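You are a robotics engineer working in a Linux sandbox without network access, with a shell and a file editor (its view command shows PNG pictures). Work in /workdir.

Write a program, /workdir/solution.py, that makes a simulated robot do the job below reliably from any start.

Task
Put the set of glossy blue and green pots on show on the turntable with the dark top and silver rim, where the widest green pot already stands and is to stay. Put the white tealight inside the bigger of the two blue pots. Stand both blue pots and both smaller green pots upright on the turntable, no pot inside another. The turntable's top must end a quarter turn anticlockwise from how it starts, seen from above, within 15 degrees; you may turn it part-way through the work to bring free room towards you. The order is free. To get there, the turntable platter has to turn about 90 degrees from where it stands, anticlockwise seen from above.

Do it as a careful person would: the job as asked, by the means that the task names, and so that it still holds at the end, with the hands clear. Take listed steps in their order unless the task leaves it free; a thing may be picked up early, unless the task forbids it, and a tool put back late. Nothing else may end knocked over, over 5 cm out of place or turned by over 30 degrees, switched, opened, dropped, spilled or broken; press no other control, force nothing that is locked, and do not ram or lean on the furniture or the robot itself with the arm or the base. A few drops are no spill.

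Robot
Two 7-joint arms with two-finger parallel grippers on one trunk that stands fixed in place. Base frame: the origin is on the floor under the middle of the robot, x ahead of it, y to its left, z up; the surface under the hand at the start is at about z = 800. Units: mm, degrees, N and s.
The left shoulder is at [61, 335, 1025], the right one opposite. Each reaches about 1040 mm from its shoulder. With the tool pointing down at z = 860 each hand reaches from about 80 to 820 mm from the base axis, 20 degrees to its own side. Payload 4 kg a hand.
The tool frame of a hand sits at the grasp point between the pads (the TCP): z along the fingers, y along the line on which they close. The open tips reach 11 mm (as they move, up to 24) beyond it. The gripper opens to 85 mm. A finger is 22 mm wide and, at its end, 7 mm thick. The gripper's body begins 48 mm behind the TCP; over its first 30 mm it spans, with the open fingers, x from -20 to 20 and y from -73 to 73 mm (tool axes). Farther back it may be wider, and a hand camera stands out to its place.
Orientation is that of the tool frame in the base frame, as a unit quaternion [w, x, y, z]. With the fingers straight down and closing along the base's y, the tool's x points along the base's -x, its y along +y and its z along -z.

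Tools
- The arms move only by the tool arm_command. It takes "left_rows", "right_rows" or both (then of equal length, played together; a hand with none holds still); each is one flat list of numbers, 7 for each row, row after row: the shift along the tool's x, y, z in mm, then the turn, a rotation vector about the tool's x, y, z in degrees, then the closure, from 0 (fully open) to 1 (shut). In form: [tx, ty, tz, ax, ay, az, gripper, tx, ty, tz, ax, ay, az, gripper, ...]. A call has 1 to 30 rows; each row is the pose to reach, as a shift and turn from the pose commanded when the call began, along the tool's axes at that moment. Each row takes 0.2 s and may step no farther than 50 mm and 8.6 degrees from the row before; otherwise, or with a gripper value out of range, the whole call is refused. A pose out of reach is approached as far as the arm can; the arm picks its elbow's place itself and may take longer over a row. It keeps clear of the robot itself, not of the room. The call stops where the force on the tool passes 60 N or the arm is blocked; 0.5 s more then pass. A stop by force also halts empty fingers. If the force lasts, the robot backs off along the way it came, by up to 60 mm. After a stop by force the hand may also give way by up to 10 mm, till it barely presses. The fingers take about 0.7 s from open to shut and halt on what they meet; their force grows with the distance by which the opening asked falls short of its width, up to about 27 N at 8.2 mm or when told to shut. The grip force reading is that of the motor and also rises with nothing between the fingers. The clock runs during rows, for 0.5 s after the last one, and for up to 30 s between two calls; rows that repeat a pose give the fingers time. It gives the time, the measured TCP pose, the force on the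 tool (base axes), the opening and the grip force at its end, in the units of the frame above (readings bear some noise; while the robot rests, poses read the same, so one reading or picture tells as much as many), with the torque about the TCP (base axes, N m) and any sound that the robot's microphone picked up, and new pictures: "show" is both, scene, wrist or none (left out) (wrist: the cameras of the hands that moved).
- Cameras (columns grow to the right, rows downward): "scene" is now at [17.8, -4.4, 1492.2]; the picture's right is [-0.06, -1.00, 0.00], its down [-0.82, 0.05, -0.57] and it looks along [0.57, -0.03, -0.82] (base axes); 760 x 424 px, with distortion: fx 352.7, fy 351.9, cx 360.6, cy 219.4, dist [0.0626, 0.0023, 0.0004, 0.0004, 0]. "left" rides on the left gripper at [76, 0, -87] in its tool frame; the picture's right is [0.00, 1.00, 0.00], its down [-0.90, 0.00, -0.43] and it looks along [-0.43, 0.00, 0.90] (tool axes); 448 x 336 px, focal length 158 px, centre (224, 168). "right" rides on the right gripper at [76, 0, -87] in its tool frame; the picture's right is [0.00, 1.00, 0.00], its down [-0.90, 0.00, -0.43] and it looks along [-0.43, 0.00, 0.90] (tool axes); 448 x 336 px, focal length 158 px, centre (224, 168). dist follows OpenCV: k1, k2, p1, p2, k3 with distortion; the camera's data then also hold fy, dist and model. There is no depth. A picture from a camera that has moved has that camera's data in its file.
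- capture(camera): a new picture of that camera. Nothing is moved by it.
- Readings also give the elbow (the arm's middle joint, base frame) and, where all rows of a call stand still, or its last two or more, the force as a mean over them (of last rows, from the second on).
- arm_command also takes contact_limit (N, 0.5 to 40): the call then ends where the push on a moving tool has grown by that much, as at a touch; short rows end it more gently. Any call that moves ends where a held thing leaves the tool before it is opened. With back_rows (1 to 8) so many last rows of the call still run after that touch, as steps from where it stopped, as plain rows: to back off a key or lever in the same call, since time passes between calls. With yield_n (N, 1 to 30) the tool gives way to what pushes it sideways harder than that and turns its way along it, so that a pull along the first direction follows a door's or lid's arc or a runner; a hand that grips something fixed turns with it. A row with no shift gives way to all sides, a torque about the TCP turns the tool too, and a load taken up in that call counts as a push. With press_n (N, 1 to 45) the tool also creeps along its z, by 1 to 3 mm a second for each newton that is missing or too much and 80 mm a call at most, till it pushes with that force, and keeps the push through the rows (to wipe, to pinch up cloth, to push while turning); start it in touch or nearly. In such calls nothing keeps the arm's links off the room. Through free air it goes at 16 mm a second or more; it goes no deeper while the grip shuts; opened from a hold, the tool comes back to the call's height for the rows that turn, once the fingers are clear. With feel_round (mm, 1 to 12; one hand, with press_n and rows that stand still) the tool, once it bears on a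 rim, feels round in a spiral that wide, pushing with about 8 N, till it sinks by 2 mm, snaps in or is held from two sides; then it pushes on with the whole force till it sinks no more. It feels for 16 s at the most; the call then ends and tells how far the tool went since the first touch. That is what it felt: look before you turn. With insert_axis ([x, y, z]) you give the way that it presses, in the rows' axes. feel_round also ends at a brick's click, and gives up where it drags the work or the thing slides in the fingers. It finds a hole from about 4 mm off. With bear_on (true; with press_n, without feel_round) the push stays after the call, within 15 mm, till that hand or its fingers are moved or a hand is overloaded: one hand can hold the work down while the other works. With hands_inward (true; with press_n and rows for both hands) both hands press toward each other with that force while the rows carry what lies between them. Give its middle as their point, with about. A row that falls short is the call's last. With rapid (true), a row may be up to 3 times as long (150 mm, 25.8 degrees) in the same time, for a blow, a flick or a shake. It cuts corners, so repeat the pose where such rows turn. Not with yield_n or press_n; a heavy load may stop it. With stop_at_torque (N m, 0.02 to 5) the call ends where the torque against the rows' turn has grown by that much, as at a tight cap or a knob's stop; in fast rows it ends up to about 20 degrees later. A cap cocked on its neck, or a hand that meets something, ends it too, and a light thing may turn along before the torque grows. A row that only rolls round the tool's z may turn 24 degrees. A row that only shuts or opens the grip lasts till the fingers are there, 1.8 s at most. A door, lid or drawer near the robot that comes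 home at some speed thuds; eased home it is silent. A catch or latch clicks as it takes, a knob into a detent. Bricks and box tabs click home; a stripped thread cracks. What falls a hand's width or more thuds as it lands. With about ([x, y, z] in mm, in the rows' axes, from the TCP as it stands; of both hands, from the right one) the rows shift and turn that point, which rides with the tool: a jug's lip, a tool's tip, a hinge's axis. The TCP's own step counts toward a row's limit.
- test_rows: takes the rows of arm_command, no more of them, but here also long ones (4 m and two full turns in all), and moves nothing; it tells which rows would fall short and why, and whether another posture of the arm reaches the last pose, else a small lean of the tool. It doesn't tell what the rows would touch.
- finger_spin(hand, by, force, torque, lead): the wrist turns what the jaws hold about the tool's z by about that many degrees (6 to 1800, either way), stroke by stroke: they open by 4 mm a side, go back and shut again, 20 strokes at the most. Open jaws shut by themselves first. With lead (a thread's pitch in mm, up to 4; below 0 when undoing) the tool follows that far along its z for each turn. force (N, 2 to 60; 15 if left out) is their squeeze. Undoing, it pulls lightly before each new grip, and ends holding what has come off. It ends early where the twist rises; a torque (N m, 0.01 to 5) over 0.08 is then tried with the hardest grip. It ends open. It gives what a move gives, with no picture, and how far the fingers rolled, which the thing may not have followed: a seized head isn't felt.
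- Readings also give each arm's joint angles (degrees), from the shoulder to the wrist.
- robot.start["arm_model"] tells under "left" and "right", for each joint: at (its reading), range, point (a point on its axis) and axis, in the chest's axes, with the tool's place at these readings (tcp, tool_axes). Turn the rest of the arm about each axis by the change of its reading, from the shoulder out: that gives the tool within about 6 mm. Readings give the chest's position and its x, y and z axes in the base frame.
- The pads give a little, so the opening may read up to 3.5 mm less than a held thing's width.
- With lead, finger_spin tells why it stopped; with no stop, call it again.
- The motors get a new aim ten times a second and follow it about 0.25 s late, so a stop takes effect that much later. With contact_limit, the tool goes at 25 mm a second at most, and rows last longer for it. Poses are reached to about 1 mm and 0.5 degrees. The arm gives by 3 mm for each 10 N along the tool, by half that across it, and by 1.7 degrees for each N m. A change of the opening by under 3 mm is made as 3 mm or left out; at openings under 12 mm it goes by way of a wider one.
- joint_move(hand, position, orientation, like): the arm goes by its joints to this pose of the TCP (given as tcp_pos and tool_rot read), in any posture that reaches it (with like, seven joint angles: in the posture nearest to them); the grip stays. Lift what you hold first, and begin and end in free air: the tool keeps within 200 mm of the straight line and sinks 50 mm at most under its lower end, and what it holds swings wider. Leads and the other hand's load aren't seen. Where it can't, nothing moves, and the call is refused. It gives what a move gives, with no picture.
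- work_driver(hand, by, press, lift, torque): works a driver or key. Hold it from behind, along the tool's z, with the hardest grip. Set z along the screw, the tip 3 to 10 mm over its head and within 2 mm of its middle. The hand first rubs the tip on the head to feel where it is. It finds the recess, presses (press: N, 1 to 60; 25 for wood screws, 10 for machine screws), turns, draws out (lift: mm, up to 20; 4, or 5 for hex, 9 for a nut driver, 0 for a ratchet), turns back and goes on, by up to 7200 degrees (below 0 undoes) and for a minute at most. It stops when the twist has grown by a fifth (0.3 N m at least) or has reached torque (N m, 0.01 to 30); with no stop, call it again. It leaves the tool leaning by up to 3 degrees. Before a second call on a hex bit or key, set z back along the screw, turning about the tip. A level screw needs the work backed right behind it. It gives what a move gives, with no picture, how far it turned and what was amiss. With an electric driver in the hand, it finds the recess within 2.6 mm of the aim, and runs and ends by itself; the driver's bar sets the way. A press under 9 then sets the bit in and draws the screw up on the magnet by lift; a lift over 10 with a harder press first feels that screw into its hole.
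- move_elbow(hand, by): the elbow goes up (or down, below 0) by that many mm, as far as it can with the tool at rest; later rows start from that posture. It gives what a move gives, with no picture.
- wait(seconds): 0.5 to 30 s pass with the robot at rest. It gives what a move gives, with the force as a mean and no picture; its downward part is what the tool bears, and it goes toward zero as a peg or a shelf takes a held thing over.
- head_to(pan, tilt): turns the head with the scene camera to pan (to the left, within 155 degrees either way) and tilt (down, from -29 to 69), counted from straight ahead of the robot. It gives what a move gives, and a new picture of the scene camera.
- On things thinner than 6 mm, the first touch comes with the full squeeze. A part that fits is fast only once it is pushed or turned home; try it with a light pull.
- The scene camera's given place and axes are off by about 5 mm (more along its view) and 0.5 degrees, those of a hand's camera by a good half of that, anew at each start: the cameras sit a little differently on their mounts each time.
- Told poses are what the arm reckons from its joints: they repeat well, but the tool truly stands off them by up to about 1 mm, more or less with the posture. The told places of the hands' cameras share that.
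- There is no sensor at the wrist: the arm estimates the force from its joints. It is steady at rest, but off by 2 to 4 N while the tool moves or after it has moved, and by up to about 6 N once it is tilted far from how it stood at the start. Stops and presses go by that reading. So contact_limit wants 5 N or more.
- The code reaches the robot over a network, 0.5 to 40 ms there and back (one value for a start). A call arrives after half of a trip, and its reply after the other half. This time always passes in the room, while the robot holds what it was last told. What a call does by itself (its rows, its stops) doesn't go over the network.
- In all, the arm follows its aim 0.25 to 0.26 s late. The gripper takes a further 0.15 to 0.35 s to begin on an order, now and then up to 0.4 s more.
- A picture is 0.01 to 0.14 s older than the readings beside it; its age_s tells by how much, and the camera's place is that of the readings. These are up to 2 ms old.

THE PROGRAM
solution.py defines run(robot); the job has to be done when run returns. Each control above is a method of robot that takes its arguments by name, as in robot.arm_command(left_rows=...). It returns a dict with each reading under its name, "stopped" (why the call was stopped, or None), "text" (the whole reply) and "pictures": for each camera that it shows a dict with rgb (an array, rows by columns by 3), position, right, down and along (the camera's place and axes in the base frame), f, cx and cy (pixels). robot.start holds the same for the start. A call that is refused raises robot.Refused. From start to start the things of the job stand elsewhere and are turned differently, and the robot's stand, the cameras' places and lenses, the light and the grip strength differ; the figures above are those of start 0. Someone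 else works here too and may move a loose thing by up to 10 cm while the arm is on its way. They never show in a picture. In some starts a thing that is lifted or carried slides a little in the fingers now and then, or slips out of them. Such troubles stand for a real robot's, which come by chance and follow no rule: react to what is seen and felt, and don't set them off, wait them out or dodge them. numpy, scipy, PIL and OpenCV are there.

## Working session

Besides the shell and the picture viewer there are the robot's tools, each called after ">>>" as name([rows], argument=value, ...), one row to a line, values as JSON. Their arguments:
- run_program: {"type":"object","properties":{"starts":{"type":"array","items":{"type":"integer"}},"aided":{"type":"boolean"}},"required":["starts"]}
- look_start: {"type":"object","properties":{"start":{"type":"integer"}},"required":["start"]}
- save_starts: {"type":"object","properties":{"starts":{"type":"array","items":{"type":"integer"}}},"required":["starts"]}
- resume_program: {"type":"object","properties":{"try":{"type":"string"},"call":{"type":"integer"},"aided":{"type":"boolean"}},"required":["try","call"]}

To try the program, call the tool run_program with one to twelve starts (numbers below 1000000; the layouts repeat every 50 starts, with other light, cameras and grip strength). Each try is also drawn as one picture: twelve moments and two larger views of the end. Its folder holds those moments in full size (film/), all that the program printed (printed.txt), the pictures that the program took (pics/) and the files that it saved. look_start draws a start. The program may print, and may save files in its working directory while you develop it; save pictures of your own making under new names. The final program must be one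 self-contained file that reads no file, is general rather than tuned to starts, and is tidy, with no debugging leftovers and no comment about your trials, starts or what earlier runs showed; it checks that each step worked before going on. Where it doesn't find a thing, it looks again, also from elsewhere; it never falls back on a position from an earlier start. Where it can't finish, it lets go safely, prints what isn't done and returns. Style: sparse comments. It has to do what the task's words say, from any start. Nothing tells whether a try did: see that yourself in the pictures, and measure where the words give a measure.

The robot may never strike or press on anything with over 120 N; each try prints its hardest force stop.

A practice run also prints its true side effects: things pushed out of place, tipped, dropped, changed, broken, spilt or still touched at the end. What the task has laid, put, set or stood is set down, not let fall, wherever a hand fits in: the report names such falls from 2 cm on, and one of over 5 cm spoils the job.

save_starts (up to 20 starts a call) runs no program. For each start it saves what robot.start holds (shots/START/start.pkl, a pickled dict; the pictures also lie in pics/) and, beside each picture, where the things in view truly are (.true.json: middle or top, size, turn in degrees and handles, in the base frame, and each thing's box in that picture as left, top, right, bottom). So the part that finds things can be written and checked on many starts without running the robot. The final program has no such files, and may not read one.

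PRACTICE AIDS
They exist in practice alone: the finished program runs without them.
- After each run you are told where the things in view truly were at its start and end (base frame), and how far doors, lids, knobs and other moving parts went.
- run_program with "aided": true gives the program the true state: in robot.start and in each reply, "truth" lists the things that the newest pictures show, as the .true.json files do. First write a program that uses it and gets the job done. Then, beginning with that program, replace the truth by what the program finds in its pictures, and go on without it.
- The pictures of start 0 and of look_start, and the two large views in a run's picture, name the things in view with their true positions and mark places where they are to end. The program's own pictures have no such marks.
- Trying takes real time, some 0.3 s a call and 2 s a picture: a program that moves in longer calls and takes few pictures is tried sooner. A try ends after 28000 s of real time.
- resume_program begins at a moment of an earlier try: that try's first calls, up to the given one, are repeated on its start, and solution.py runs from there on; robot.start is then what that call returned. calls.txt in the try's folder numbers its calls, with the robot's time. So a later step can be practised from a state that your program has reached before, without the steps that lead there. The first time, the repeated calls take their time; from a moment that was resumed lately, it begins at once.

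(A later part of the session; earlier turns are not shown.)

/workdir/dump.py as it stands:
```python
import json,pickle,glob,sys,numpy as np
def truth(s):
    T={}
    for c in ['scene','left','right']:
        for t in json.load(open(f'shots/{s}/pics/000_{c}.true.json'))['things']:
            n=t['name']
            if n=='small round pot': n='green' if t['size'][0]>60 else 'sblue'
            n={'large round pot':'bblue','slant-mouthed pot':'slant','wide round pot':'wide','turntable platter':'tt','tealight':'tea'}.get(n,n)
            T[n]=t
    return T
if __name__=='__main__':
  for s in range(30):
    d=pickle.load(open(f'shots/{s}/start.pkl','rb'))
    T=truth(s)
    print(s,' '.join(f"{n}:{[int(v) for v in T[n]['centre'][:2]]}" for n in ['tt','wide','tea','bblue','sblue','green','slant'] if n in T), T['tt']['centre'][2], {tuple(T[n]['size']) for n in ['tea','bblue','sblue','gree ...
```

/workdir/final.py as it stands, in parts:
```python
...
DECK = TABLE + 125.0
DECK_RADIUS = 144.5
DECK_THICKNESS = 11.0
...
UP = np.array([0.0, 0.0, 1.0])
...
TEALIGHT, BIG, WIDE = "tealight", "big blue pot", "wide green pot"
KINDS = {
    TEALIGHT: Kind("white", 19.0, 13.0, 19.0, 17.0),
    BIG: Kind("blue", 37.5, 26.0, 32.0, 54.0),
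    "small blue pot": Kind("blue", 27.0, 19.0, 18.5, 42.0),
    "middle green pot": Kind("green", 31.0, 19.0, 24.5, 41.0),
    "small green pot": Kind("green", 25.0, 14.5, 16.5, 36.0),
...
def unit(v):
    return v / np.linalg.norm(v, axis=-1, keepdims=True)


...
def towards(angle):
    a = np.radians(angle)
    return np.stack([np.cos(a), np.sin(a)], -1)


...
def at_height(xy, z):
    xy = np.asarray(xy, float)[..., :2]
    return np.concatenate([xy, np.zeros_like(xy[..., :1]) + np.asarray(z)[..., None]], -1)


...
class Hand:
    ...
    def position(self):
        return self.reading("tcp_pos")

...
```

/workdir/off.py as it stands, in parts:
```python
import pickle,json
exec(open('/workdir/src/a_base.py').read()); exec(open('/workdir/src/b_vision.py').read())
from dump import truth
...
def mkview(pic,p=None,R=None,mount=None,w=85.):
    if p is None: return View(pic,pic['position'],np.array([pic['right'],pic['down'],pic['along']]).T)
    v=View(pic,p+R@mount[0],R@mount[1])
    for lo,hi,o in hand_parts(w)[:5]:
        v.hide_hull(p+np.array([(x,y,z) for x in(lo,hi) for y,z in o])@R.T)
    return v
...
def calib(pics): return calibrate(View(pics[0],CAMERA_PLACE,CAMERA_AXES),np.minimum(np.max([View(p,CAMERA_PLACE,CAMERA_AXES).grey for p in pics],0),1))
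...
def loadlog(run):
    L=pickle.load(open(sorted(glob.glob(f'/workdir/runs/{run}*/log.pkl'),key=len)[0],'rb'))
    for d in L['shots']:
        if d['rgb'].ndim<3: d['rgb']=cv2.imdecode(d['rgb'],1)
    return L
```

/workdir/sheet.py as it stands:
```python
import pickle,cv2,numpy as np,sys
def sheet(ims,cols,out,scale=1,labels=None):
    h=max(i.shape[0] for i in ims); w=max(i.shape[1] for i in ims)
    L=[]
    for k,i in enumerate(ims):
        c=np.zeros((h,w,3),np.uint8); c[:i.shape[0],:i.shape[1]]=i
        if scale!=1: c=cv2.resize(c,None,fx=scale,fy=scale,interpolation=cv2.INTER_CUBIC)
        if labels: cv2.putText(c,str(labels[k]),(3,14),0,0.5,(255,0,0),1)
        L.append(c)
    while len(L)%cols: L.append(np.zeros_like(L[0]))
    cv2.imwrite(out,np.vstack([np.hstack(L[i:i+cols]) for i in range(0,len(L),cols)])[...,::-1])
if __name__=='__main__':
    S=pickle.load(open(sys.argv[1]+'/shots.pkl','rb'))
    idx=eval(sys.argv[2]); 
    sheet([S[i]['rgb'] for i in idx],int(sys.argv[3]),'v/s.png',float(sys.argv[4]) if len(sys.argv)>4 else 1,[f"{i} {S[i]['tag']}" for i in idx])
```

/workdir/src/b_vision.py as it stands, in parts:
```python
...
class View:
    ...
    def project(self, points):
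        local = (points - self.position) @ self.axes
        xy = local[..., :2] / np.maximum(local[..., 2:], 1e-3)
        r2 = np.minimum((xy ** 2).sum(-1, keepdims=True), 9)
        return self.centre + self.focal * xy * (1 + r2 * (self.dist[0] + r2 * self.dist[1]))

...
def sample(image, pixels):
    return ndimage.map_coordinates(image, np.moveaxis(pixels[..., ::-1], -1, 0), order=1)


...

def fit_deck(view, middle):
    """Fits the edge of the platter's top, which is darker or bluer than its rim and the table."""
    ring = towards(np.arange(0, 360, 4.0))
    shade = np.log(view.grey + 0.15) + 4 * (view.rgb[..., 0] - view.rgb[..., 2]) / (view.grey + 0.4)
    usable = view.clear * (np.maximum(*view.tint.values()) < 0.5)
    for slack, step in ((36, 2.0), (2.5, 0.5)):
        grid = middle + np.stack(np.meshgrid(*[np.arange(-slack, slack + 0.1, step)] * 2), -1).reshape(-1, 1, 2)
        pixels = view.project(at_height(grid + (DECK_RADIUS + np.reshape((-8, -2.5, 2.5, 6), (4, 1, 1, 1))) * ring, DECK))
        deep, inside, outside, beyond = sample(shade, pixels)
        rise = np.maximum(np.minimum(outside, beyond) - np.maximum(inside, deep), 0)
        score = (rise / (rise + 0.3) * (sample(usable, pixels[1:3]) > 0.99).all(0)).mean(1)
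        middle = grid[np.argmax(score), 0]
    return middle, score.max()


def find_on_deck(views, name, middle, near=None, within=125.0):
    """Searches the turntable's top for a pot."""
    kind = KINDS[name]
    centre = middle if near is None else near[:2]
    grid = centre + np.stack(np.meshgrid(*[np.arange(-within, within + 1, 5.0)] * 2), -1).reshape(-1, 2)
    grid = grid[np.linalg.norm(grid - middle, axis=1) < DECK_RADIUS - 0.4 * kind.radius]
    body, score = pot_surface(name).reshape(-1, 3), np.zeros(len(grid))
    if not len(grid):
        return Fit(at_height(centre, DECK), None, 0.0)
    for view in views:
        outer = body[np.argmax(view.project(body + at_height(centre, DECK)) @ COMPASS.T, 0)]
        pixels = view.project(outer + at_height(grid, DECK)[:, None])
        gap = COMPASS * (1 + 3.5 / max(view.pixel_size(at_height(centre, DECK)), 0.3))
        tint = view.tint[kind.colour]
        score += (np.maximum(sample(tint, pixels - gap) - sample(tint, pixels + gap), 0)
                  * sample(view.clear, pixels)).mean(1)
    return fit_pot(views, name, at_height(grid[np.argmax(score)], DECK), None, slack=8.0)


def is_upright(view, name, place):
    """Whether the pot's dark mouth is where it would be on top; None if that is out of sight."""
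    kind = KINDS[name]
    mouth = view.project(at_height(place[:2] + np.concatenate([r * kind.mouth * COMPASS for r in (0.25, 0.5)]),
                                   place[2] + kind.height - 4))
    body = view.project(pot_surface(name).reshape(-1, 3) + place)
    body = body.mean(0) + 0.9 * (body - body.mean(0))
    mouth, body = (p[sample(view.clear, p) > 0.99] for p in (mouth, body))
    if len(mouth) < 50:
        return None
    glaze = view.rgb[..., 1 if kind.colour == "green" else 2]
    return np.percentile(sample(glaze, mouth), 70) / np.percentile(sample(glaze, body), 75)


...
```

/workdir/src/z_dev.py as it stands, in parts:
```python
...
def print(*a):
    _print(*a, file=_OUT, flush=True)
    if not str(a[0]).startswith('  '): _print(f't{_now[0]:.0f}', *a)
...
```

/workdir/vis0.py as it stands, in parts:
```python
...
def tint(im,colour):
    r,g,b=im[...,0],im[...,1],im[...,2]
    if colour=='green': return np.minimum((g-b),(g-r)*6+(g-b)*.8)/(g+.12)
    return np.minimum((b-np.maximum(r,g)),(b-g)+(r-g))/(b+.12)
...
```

View /workdir/v/s.png

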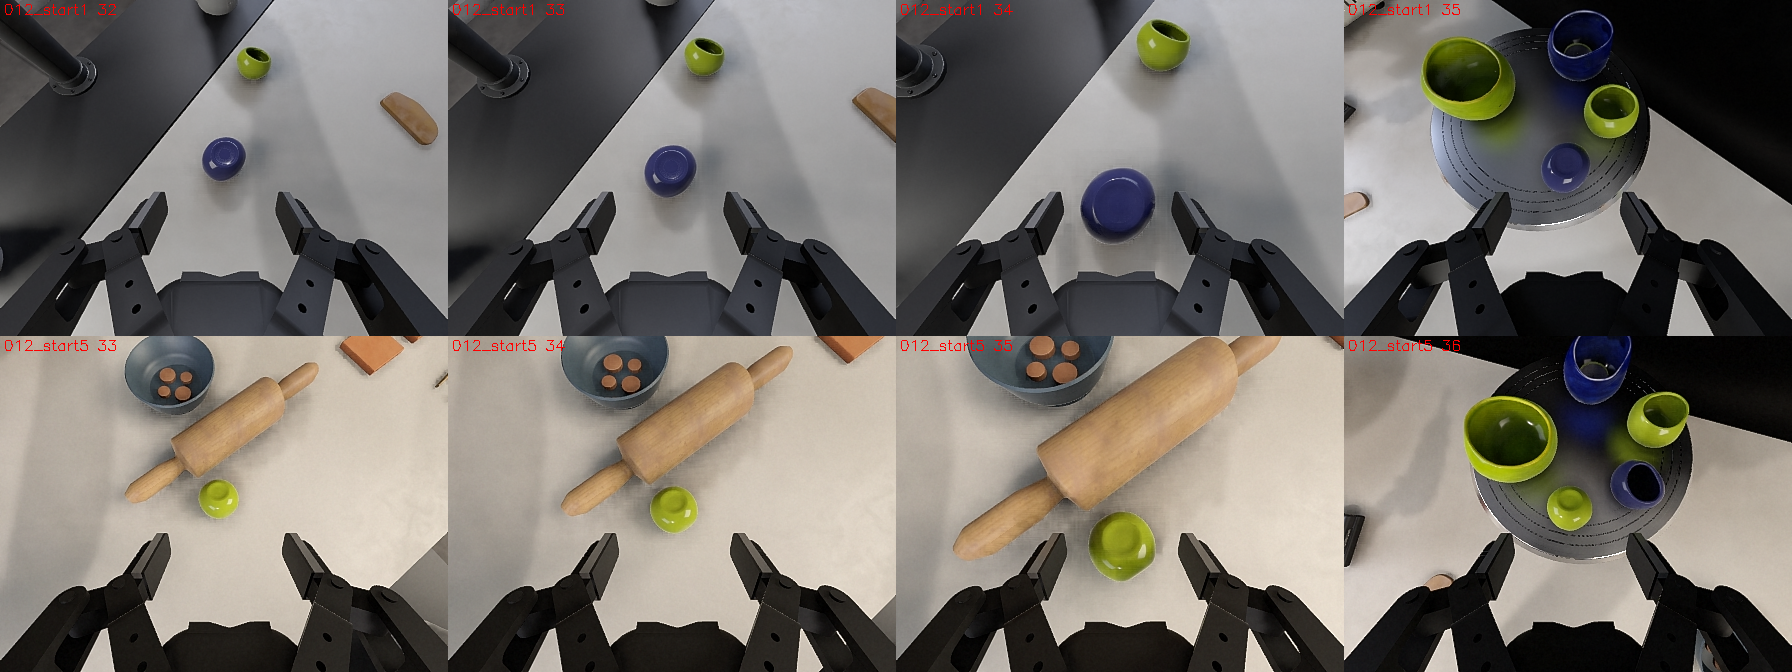

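```bash
cd /workdir; python3 - <<'E'
s=open('/workdir/src/b_vision.py').read()
a=s.index('def fit_deck'); b=s.index('def find_on_deck')
s=s[:a]+'''def fit_deck(view, middle):
    """Fits the platter's two edges: its top is darker or bluer than its rim, and that than the table."""
    ring = towards(np.arange(0, 360, 4.0))
    near = ring[ring @ unit(view.position[:2] - middle) > 0.3]
    out = np.concatenate([ring, near])
    heights = np.repeat([DECK, DECK - DECK_THICKNESS], [len(ring), len(near)])
    radii = DECK_RADIUS + np.reshape((-6, -2.5, 2.5, 6), (4, 1, 1, 1))
    shade = np.log(view.grey + 0.15) + 4 * (view.rgb[..., 0] - view.rgb[..., 2]) / (view.grey + 0.4)
    usable = view.clear * (np.maximum(*view.tint.values()) < 0.5)
    for slack, step in ((36, 2.0), (2.5, 0.5)):
        grid = middle + np.stack(np.meshgrid(*[np.arange(-slack, slack + 0.1, step)] * 2), -1).reshape(-1, 1, 2)
        pixels = view.project(at_height(grid + radii * out, heights))
        deep, inside, outside, beyond = sample(shade, pixels)
        rise = np.maximum(np.minimum(outside, beyond) - np.maximum(inside, deep), 0)
        score = (rise / (rise + 0.3) * (sample(usable, pixels[1:3]) > 0.99).all(0)).sum(1) / len(ring)
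        middle = grid[np.argmax(score), 0]
    return middle, score.max()


'''+s[b:]
s=s.replace('''    glaze = view.rgb[..., 1 if kind.colour == "green" else 2]
''','''    glaze = view.rgb[..., 1 if kind.colour == "green" else 2] - view.rgb.min(2)
''')
open('/workdir/src/b_vision.py','w').write(s)
E
cat >> off.py <<'E'
def tthings(d):
    tr=d['truth']; T={}
    for t in ((tr['things'] if isinstance(tr,dict) else tr) or []):
        n=t['name']
        if n=='small round pot': n='middle green pot' if max(t['size'])>60 else 'small blue pot'
        T[{'large round pot':BIG,'slant-mouthed pot':'small green pot','wide round pot':WIDE,'turntable platter':'tt'}.get(n,n)]=t
    return T
def runviews(run):
    L=loadlog(run); M={h:calib([d for d in L['shots'] if d['cam']==h and d[h+'_w']>84.4]) for h in('left','right')}
    for i,d in enumerate(L['shots']):
        h=d['cam']
        if h!='scene': yield i,d,mkview(d,*d[h+'_pose'],M[h],d[h+'_w']),tthings(d)
def runs(pat): return sorted(p.split('/')[-2] for q in pat.split() for p in glob.glob(f'/workdir/runs/{q}*/log.pkl'))
E
cat > t17.py <<'E'
import sys
exec(open('off.py').read())
U={}
for run in runs(sys.argv[1]):
    out=[]
    for i,d,v,T in runviews(run):
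        if 'inspect' in d and 'tt' in T:
            c=np.array(T['tt']['centre'][:2]); m,q=fit_deck(v,c+(7,-5)); out.append(f"{d['cam'][0]}{np.linalg.norm(m-c):.0f}/{q:.2f}")
        for n,f in d.get('wanted',[]):
            if f and n!=TEALIGHT and n in T:
                r=is_upright(v,n,f[0]); o=v.position-f[0]-KINDS[n].height*UP
                if r is not None: U.setdefault((n,T[n]['tilt']>30,np.degrees(np.arctan2(o[2],np.hypot(*o[:2])))>68),[]).append(r)
    print(run,' '.join(out))
for k in sorted(U): print(k,len(U[k]),np.percentile(U[k],[0,50,90,100]))
E
python3 t17.py "011 012"; grep -B3 -A1 "route" runs/012_start11/dev.txt | head -14 | cut -c1-170
```

```text
011_start0 l5/0.62 l6/0.55 r3/0.54 r3/0.40 r4/0.38 r3/0.38 l4/0.47 r9/0.40
012_start1 l2/0.59 r4/0.50 r2/0.46 r2/0.43 r2/0.43 r2/0.44 r2/0.42 l1/0.47 r9/0.39
012_start11 l4/0.66 l3/0.58 r2/0.46 r10/0.48 r10/0.41 r11/0.44 l3/0.48 r10/0.42
012_start2 r2/0.58 r2/0.50 r4/0.51 l1/0.49 r2/0.42 r2/0.41 l3/0.47 r3/0.40
012_start3 r3/0.63 r3/0.58 r4/0.58 r3/0.45 r3/0.46 r3/0.44 l3/0.49 r3/0.42
012_start4 l3/0.64 r4/0.56 r5/0.51 r4/0.41 r4/0.43 r4/0.40 l3/0.55 r10/0.39
012_start5 l2/0.64 r2/0.53 r3/0.50 l2/0.51 r3/0.41 r2/0.40 l2/0.51 l2/0.49 r11/0.39
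('big blue pot', False, np.False_) 21 [0.07 0.18 0.41 0.54]
('big blue pot', False, np.True_) 32 [0.07 0.14 0.21 0.51]
('middle green pot', False, np.False_) 4 [0.21 0.27 0.33 0.35]
('middle green pot', False, np.True_) 24 [0.17 0.24 0.31 0.37]
('small blue pot', False, np.False_) 3 [0.07 0.09 0.1  0.1 ]
('small blue pot', False, np.True_) 24 [0.04 0.07 0.1  0.11]
('small blue pot', True, np.True_) 4 [0.94 1.04 1.07 1.08]
('small green pot', False, np.False_) 6 [0.17 0.31 0.44 0.47]
('small green pot', False, np.True_) 21 [0.16 0.29 0.43 0.63]
('small green pot', True, np.True_) 4 [0.91 0.98 1.   1.01]
   plans left 120 43.9 0.8s
   plans right 102 37.6 0.9s
  #8 joint l t23 p[310.2, -283.7, 1085.2] w85.3 el1350 J[54, 40, -41, 53, 36, 76, -33] F[-0.7, -0.3, -0.2]  
   route left ['tealight'] room [24.0] [[353, -378, 828, -54, 21, 0], [443, -181, 828, -56, 21, 0]]
  #10 arm_c l t24 p[332.9, -352.7, 911.6] w85.3 el1265 J[57, 56, -36, 54, 43, 60, -37] F[1.1, 0.2, 0.2]  
--
   plans left 120 46.6 0.7s
   plans right 120 40.1 0.7s
  #27 joint l t54 p[384.6, -104.8, 1084.7] w85.3 el1375 J[46, 34, -16, 54, 9, 93, -45] F[-0.2, 0.1, 0.7]  
   route left ['tealight', 'big blue pot'] room [23.5] [[446, -188, 831, -14, 0, 0], [302, -187, 910, -26, 0, 0]]
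  #29 arm_c l t56 p[445.1, -188.7, 910.9] w85.3 el1272 J[49, 54, -13, 46, 10, 81, -44] F[-0.4, 0.4, 1.0]  
--
   plans left 120 33.3 0.9s
   plans right 22 20.1 0.5s
```

```bash
cd /workdir; ls; wc -l src/*; cat build.sh; cat src/a_base.py
```

```text
bblue.pkl
build.sh
cp.sh
dump.py
dv.sh
e1.py
e2.py
e3.py
e4.py
e5.py
final.py
kin0.py
lib0.py
off.py
pics
runs
shapefit.pkl
sheet.py
shots
solution.py
src
start0
t1.py
t10.py
t11.py
t12.py
t13.py
t14.py
t15.py
t16.py
t17.py
t2.py
t3.py
t4.py
t5.py
t6.py
t7.py
t8.py
t9.py
tr.py
v
vis0.py
  239 src/a_base.py
  400 src/b_vision.py
  216 src/c_motion.py
  492 src/d_job.py
   72 src/z_dev.py
 1419 total
#!/bin/bash
cd /workdir; cat src/a_base.py src/b_vision.py src/c_motion.py src/d_job.py > final.py
if [ "$1" = final ]; then cp final.py solution.py; else cat final.py src/z_dev.py > solution.py; fi
python3 -c "import ast;ast.parse(open('solution.py').read())" && wc -l solution.py
"""Puts the tealight into the big blue pot, stands the four pots on the turntable
and turns the turntable a quarter turn anticlockwise.

Units are mm and degrees. A pose is (x, y, z, heading, lean, roll): the fingers
lean from straight down towards the heading, with the hand camera on that side.
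"""
import itertools
from collections import Counter, namedtuple

import cv2
import numpy as np
from scipy import ndimage
from scipy.optimize import least_squares
from scipy.spatial.transform import Rotation

TABLE = 800.0
DECK = TABLE + 125.0
DECK_RADIUS = 144.5
DECK_THICKNESS = 11.0
QUARTER = 90.0
UP = np.array([0.0, 0.0, 1.0])
RANDOM = np.random.default_rng(0)

Kind = namedtuple("Kind", "colour radius waist mouth height")
TEALIGHT, BIG, WIDE = "tealight", "big blue pot", "wide green pot"
KINDS = {
    TEALIGHT: Kind("white", 19.0, 13.0, 19.0, 17.0),
    BIG: Kind("blue", 37.5, 26.0, 32.0, 54.0),
    "small blue pot": Kind("blue", 27.0, 19.0, 18.5, 42.0),
    "middle green pot": Kind("green", 31.0, 19.0, 24.5, 41.0),
    "small green pot": Kind("green", 25.0, 14.5, 16.5, 36.0),
    WIDE: Kind("green", 48.5, 30.0, 42.0, 54.0),
}
POTS = [name for name in KINDS if name not in (TEALIGHT, WIDE)]

# The big pot's mouth is oval and off its middle: Fourier series of its shape.
BIG_BELLY = (36.5, -0.6, 1.4, -1.2, -0.2)
BIG_RIM = (31.7, 4.2, 3.1, -1.3, -2.4, 0.1, -1.9)
BIG_RIM_HEIGHT = (51.3, -1.4, 1.0, 0.0, -0.6, 0.1, 0.4)
MOUTH_MIDDLE = np.array([5.0, 3.5])
MOUTH_AXIS = 120.0


class Setback(Exception):
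    """A step did not work out."""


class Declined(Setback):
    """The robot refused a call; nothing has moved."""


# ---------------------------------------------------------------- geometry

def unit(v):
    return v / np.linalg.norm(v, axis=-1, keepdims=True)


def wrap(angle):
    return (angle + 180.0) % 360.0 - 180.0


def bearing(v):
    return np.degrees(np.arctan2(v[..., 1], v[..., 0]))


def towards(angle):
    a = np.radians(angle)
    return np.stack([np.cos(a), np.sin(a)], -1)


def turned(points, angle):
    c, s = towards(angle)
    out = np.array(points, float)
    out[..., :2] = out[..., :2] @ np.array([[c, s], [-s, c]])
    return out


def at_height(xy, z):
    xy = np.asarray(xy, float)[..., :2]
    return np.concatenate([xy, np.zeros_like(xy[..., :1]) + np.asarray(z)[..., None]], -1)


def pose(position, heading, lean=0.0, roll=0.0):
    return np.stack(np.broadcast_arrays(*np.moveaxis(np.asarray(position, float), -1, 0), heading, lean, roll), -1)


def axes(poses):
    a, t, r = np.moveaxis(np.radians(poses[..., 3:]), -1, 0)
    x = np.stack([np.cos(t) * np.cos(a), np.cos(t) * np.sin(a), np.sin(t)], -1)
    y = np.stack([np.sin(a), -np.cos(a), np.zeros_like(a)], -1)
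    z = np.stack([np.sin(t) * np.cos(a), np.sin(t) * np.sin(a), -np.cos(t)], -1)
    c, s = np.cos(r)[..., None], np.sin(r)[..., None]
    return np.stack([c * x + s * y, c * y - s * x, z], -1)


def shifted(start, by):
    out = np.array(start, float)
    out[..., :np.shape(by)[-1]] += by
    return out


def backed(start, distance):
    return shifted(start, -distance * axes(start)[..., 2])


def raised(start, z):
    return shifted(start, (z - start[..., 2])[..., None] * UP)


def fourier(terms, angles):
    a = np.radians(angles)
    return terms[0] + sum(terms[2 * k - 1] * np.cos(k * a) + terms[2 * k] * np.sin(k * a)
                          for k in range(1, len(terms) // 2 + 1))


def pot_surface(name):
    """Rings of points from a pot's foot to its rim, in the pot's own frame."""
    kind, angles = KINDS[name], np.arange(0, 360, 7.5)
    belly, rim, top = kind.radius, kind.mouth, kind.height - 3.5
    if name == BIG:
        belly, rim, top = (fourier(t, angles) for t in (BIG_BELLY, BIG_RIM, BIG_RIM_HEIGHT))
    rings = [(belly * np.sqrt(1 - (t / 1.2) ** 2), kind.waist * (1 - t)) for t in np.linspace(1, 0, 7)]
    rings += [(belly + (rim - belly) * t ** 2.5, kind.waist + (top - kind.waist) * t)
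              for t in np.linspace(0.2, 1, 5)]
    return np.array([at_height(towards(angles) * np.reshape(r, (-1, 1)), z) for r, z in rings])


def tip_reach(opening):
    """How far the fingertips stand out beyond the TCP."""
    return np.interp(opening, (0, 20, 38, 50, 60, 72, 85), (24, 23.5, 22, 20.3, 18.3, 15.3, 11))


def hand_parts(opening):
    """Convex pieces of the hand as (x from, x to, outline in y and z), fingers and palm first."""
    w, tip = opening / 2, tip_reach(opening)
    finger = np.array([(w, tip), (w + 8, tip), (w + 14, tip - 38), (w, tip - 38)])
    knuckle = np.array([(w - 2, tip - 38), (w + 31, tip - 41), (66 + w / 6, -88), (13, -66)])

    def block(half, front, back):
        return np.array([(-half, front), (half, front), (half, back), (-half, back)])

    return [(-11, 11, finger), (-11, 11, finger * (-1, 1)),
            (-18, 18, knuckle), (-18, 18, knuckle * (-1, 1)),
            (-14, 14, block(28, -47, -90)),
            (-38, 38, block(38, -96, -200)), (-45, 45, block(45, -200, -330)),
            (-58, -25, block(23, -78, -120)),
            (58, 96, block(23, -78, -110)), (38, 83, block(48, -133, -162))]


def hand_points(opening):
    points = []
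    for low, high, outline in hand_parts(opening):
        step = 14 if outline[0, 1] > -70 else 32
        for a, b in zip(outline, np.roll(outline, 1, 0)):
            edge = np.linspace(a, b, int(np.linalg.norm(b - a) / step) + 1, endpoint=False)
            points += [(x, y, z) for y, z in edge for x in np.linspace(low, high, int((high - low) / 32) + 2)]
    return np.array(points)


class Chain:
    """Kinematics of one arm, for many postures at once. Joint angles are in radians."""

    def __init__(self, start, side):
        model = start["arm_model"][side]
        chest, origin = np.array(start["chest axes"], float), np.array(start["chest position"], float)
        self.zero = np.radians(model["at"])
        self.low, self.high = np.radians(model["range"]).T
        self.pivots = np.array(model["point"]) @ chest + origin
        self.hinges = unit(np.array(model["axis"]) @ chest)
        self.tcp = np.array(model["tcp"]) @ chest + origin
        self.tool = (np.array(model["tool_axes"]) @ chest).T
        self.shoulder = self.pivots[1]
        self.lengths = np.linalg.norm(np.diff([*self.pivots[1::2], self.tcp], axis=0), axis=1)

    def wrist(self, poses):
        return backed(poses, self.lengths[2])[..., :3]

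    def forward(self, q):
        rot, shift = np.tile(np.eye(3), (len(q), 1, 1)), np.zeros((len(q), 3))
        pivots, hinges = [], []
        for j in range(7):
            pivots.append(rot @ self.pivots[j] + shift)
            hinges.append(rot @ self.hinges[j])
            k, d = np.cross(np.eye(3), self.hinges[j]), (q[:, j] - self.zero[j])[:, None, None]
            rot = rot @ (np.eye(3) + np.sin(d) * k + (1 - np.cos(d)) * (k @ k))
            shift = pivots[-1] - rot @ self.pivots[j]
        return rot @ self.tcp + shift, rot @ self.tool, np.stack(pivots, 1), np.stack(hinges, 1)

    def follow(self, q, poses):
        """One least-motion step towards the poses, and the miss before it."""
        tcp, tool, pivots, hinges = self.forward(q)
        jac = np.concatenate([np.cross(hinges, tcp[:, None] - pivots) / 300, hinges], 2)
        twist = Rotation.from_matrix(axes(poses) @ tool.transpose(0, 2, 1)).as_rotvec()
        miss = np.concatenate([(poses[:, :3] - tcp) / 300, twist], 1)
        step = (jac @ np.linalg.solve(jac.transpose(0, 2, 1) @ jac + 5e-4 * np.eye(6), miss[..., None]))[..., 0]
        step *= np.minimum(1, 0.4 / (np.abs(step).max(1, keepdims=True) + 1e-9))
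        return np.clip(q + step, self.low, self.high), 300 * np.linalg.norm(miss, axis=1)

    def posture(self, poses, swivel, wrist_sign):
        """Joint angles for the poses, the elbow swung by swivel from its highest place."""
        upper, fore, _ = self.lengths
        tool, wrist = axes(poses), self.wrist(poses)
        span = np.linalg.norm(wrist - self.shoulder, axis=1, keepdims=True)
        line = (wrist - self.shoulder) / span
        up = unit(UP - line * line[:, 2:])
        cos = np.clip((upper ** 2 + span ** 2 - fore ** 2) / (2 * upper * span), -1, 1)
        out = towards(swivel)[:, :1] * up + towards(swivel)[:, 1:] * np.cross(line, up)
        elbow = self.shoulder + upper * (cos * line + np.sqrt(1 - cos ** 2) * out)
        links = [UP, unit(elbow - self.shoulder), unit(wrist - elbow), tool[..., 2]]

        def twist(j, column, wanted):
            _, now, _, hinges = self.forward(q)
            a, u = hinges[:, j], now[..., column]
            return np.arctan2((np.cross(u, wanted) * a).sum(1),
                              (u * wanted).sum(1) - (u * a).sum(1) * (wanted * a).sum(1))

        q = np.zeros((len(poses), 7))
        for k, sign in enumerate((1, 1, wrist_sign)):
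            q[:, 2 * k + 1] = sign * np.pi / 2
            q[:, 2 * k] = twist(2 * k, 2, links[k + 1])
            q[:, 2 * k + 1] = sign * np.arccos(np.clip((links[k] * links[k + 1]).sum(1), -1, 1))
        q[:, 6] = twist(6, 0, tool[..., 0])
        back = np.abs(q[:, 2]) > np.radians(100)
        q[back, 0:3:2] -= np.pi * np.sign(q[back, 0:3:2])
        q[back, 1] *= -1
        for _ in range(5):
            q, miss = self.follow(q, poses)
        return q, miss

    def margin(self, q):
        """Degrees left to the nearest joint limit; a nearly straight elbow counts as one."""
        room = np.degrees(np.minimum(q - self.low, self.high - q)).min(1)
        return np.minimum(room, np.degrees(q[:, 3]) - 15)

    def spine(self, q):
        """Points along the links, from the arm's foot to the TCP."""
        tcp, _, pivots, _ = self.forward(np.atleast_2d(q))
        knots = [pivots[:, 1] - 280 * UP, pivots[:, 1], pivots[:, 3], pivots[:, 5], tcp]
        return np.concatenate([np.linspace(a, b, 9, axis=1) for a, b in zip(knots, knots[1:])], 1)
```

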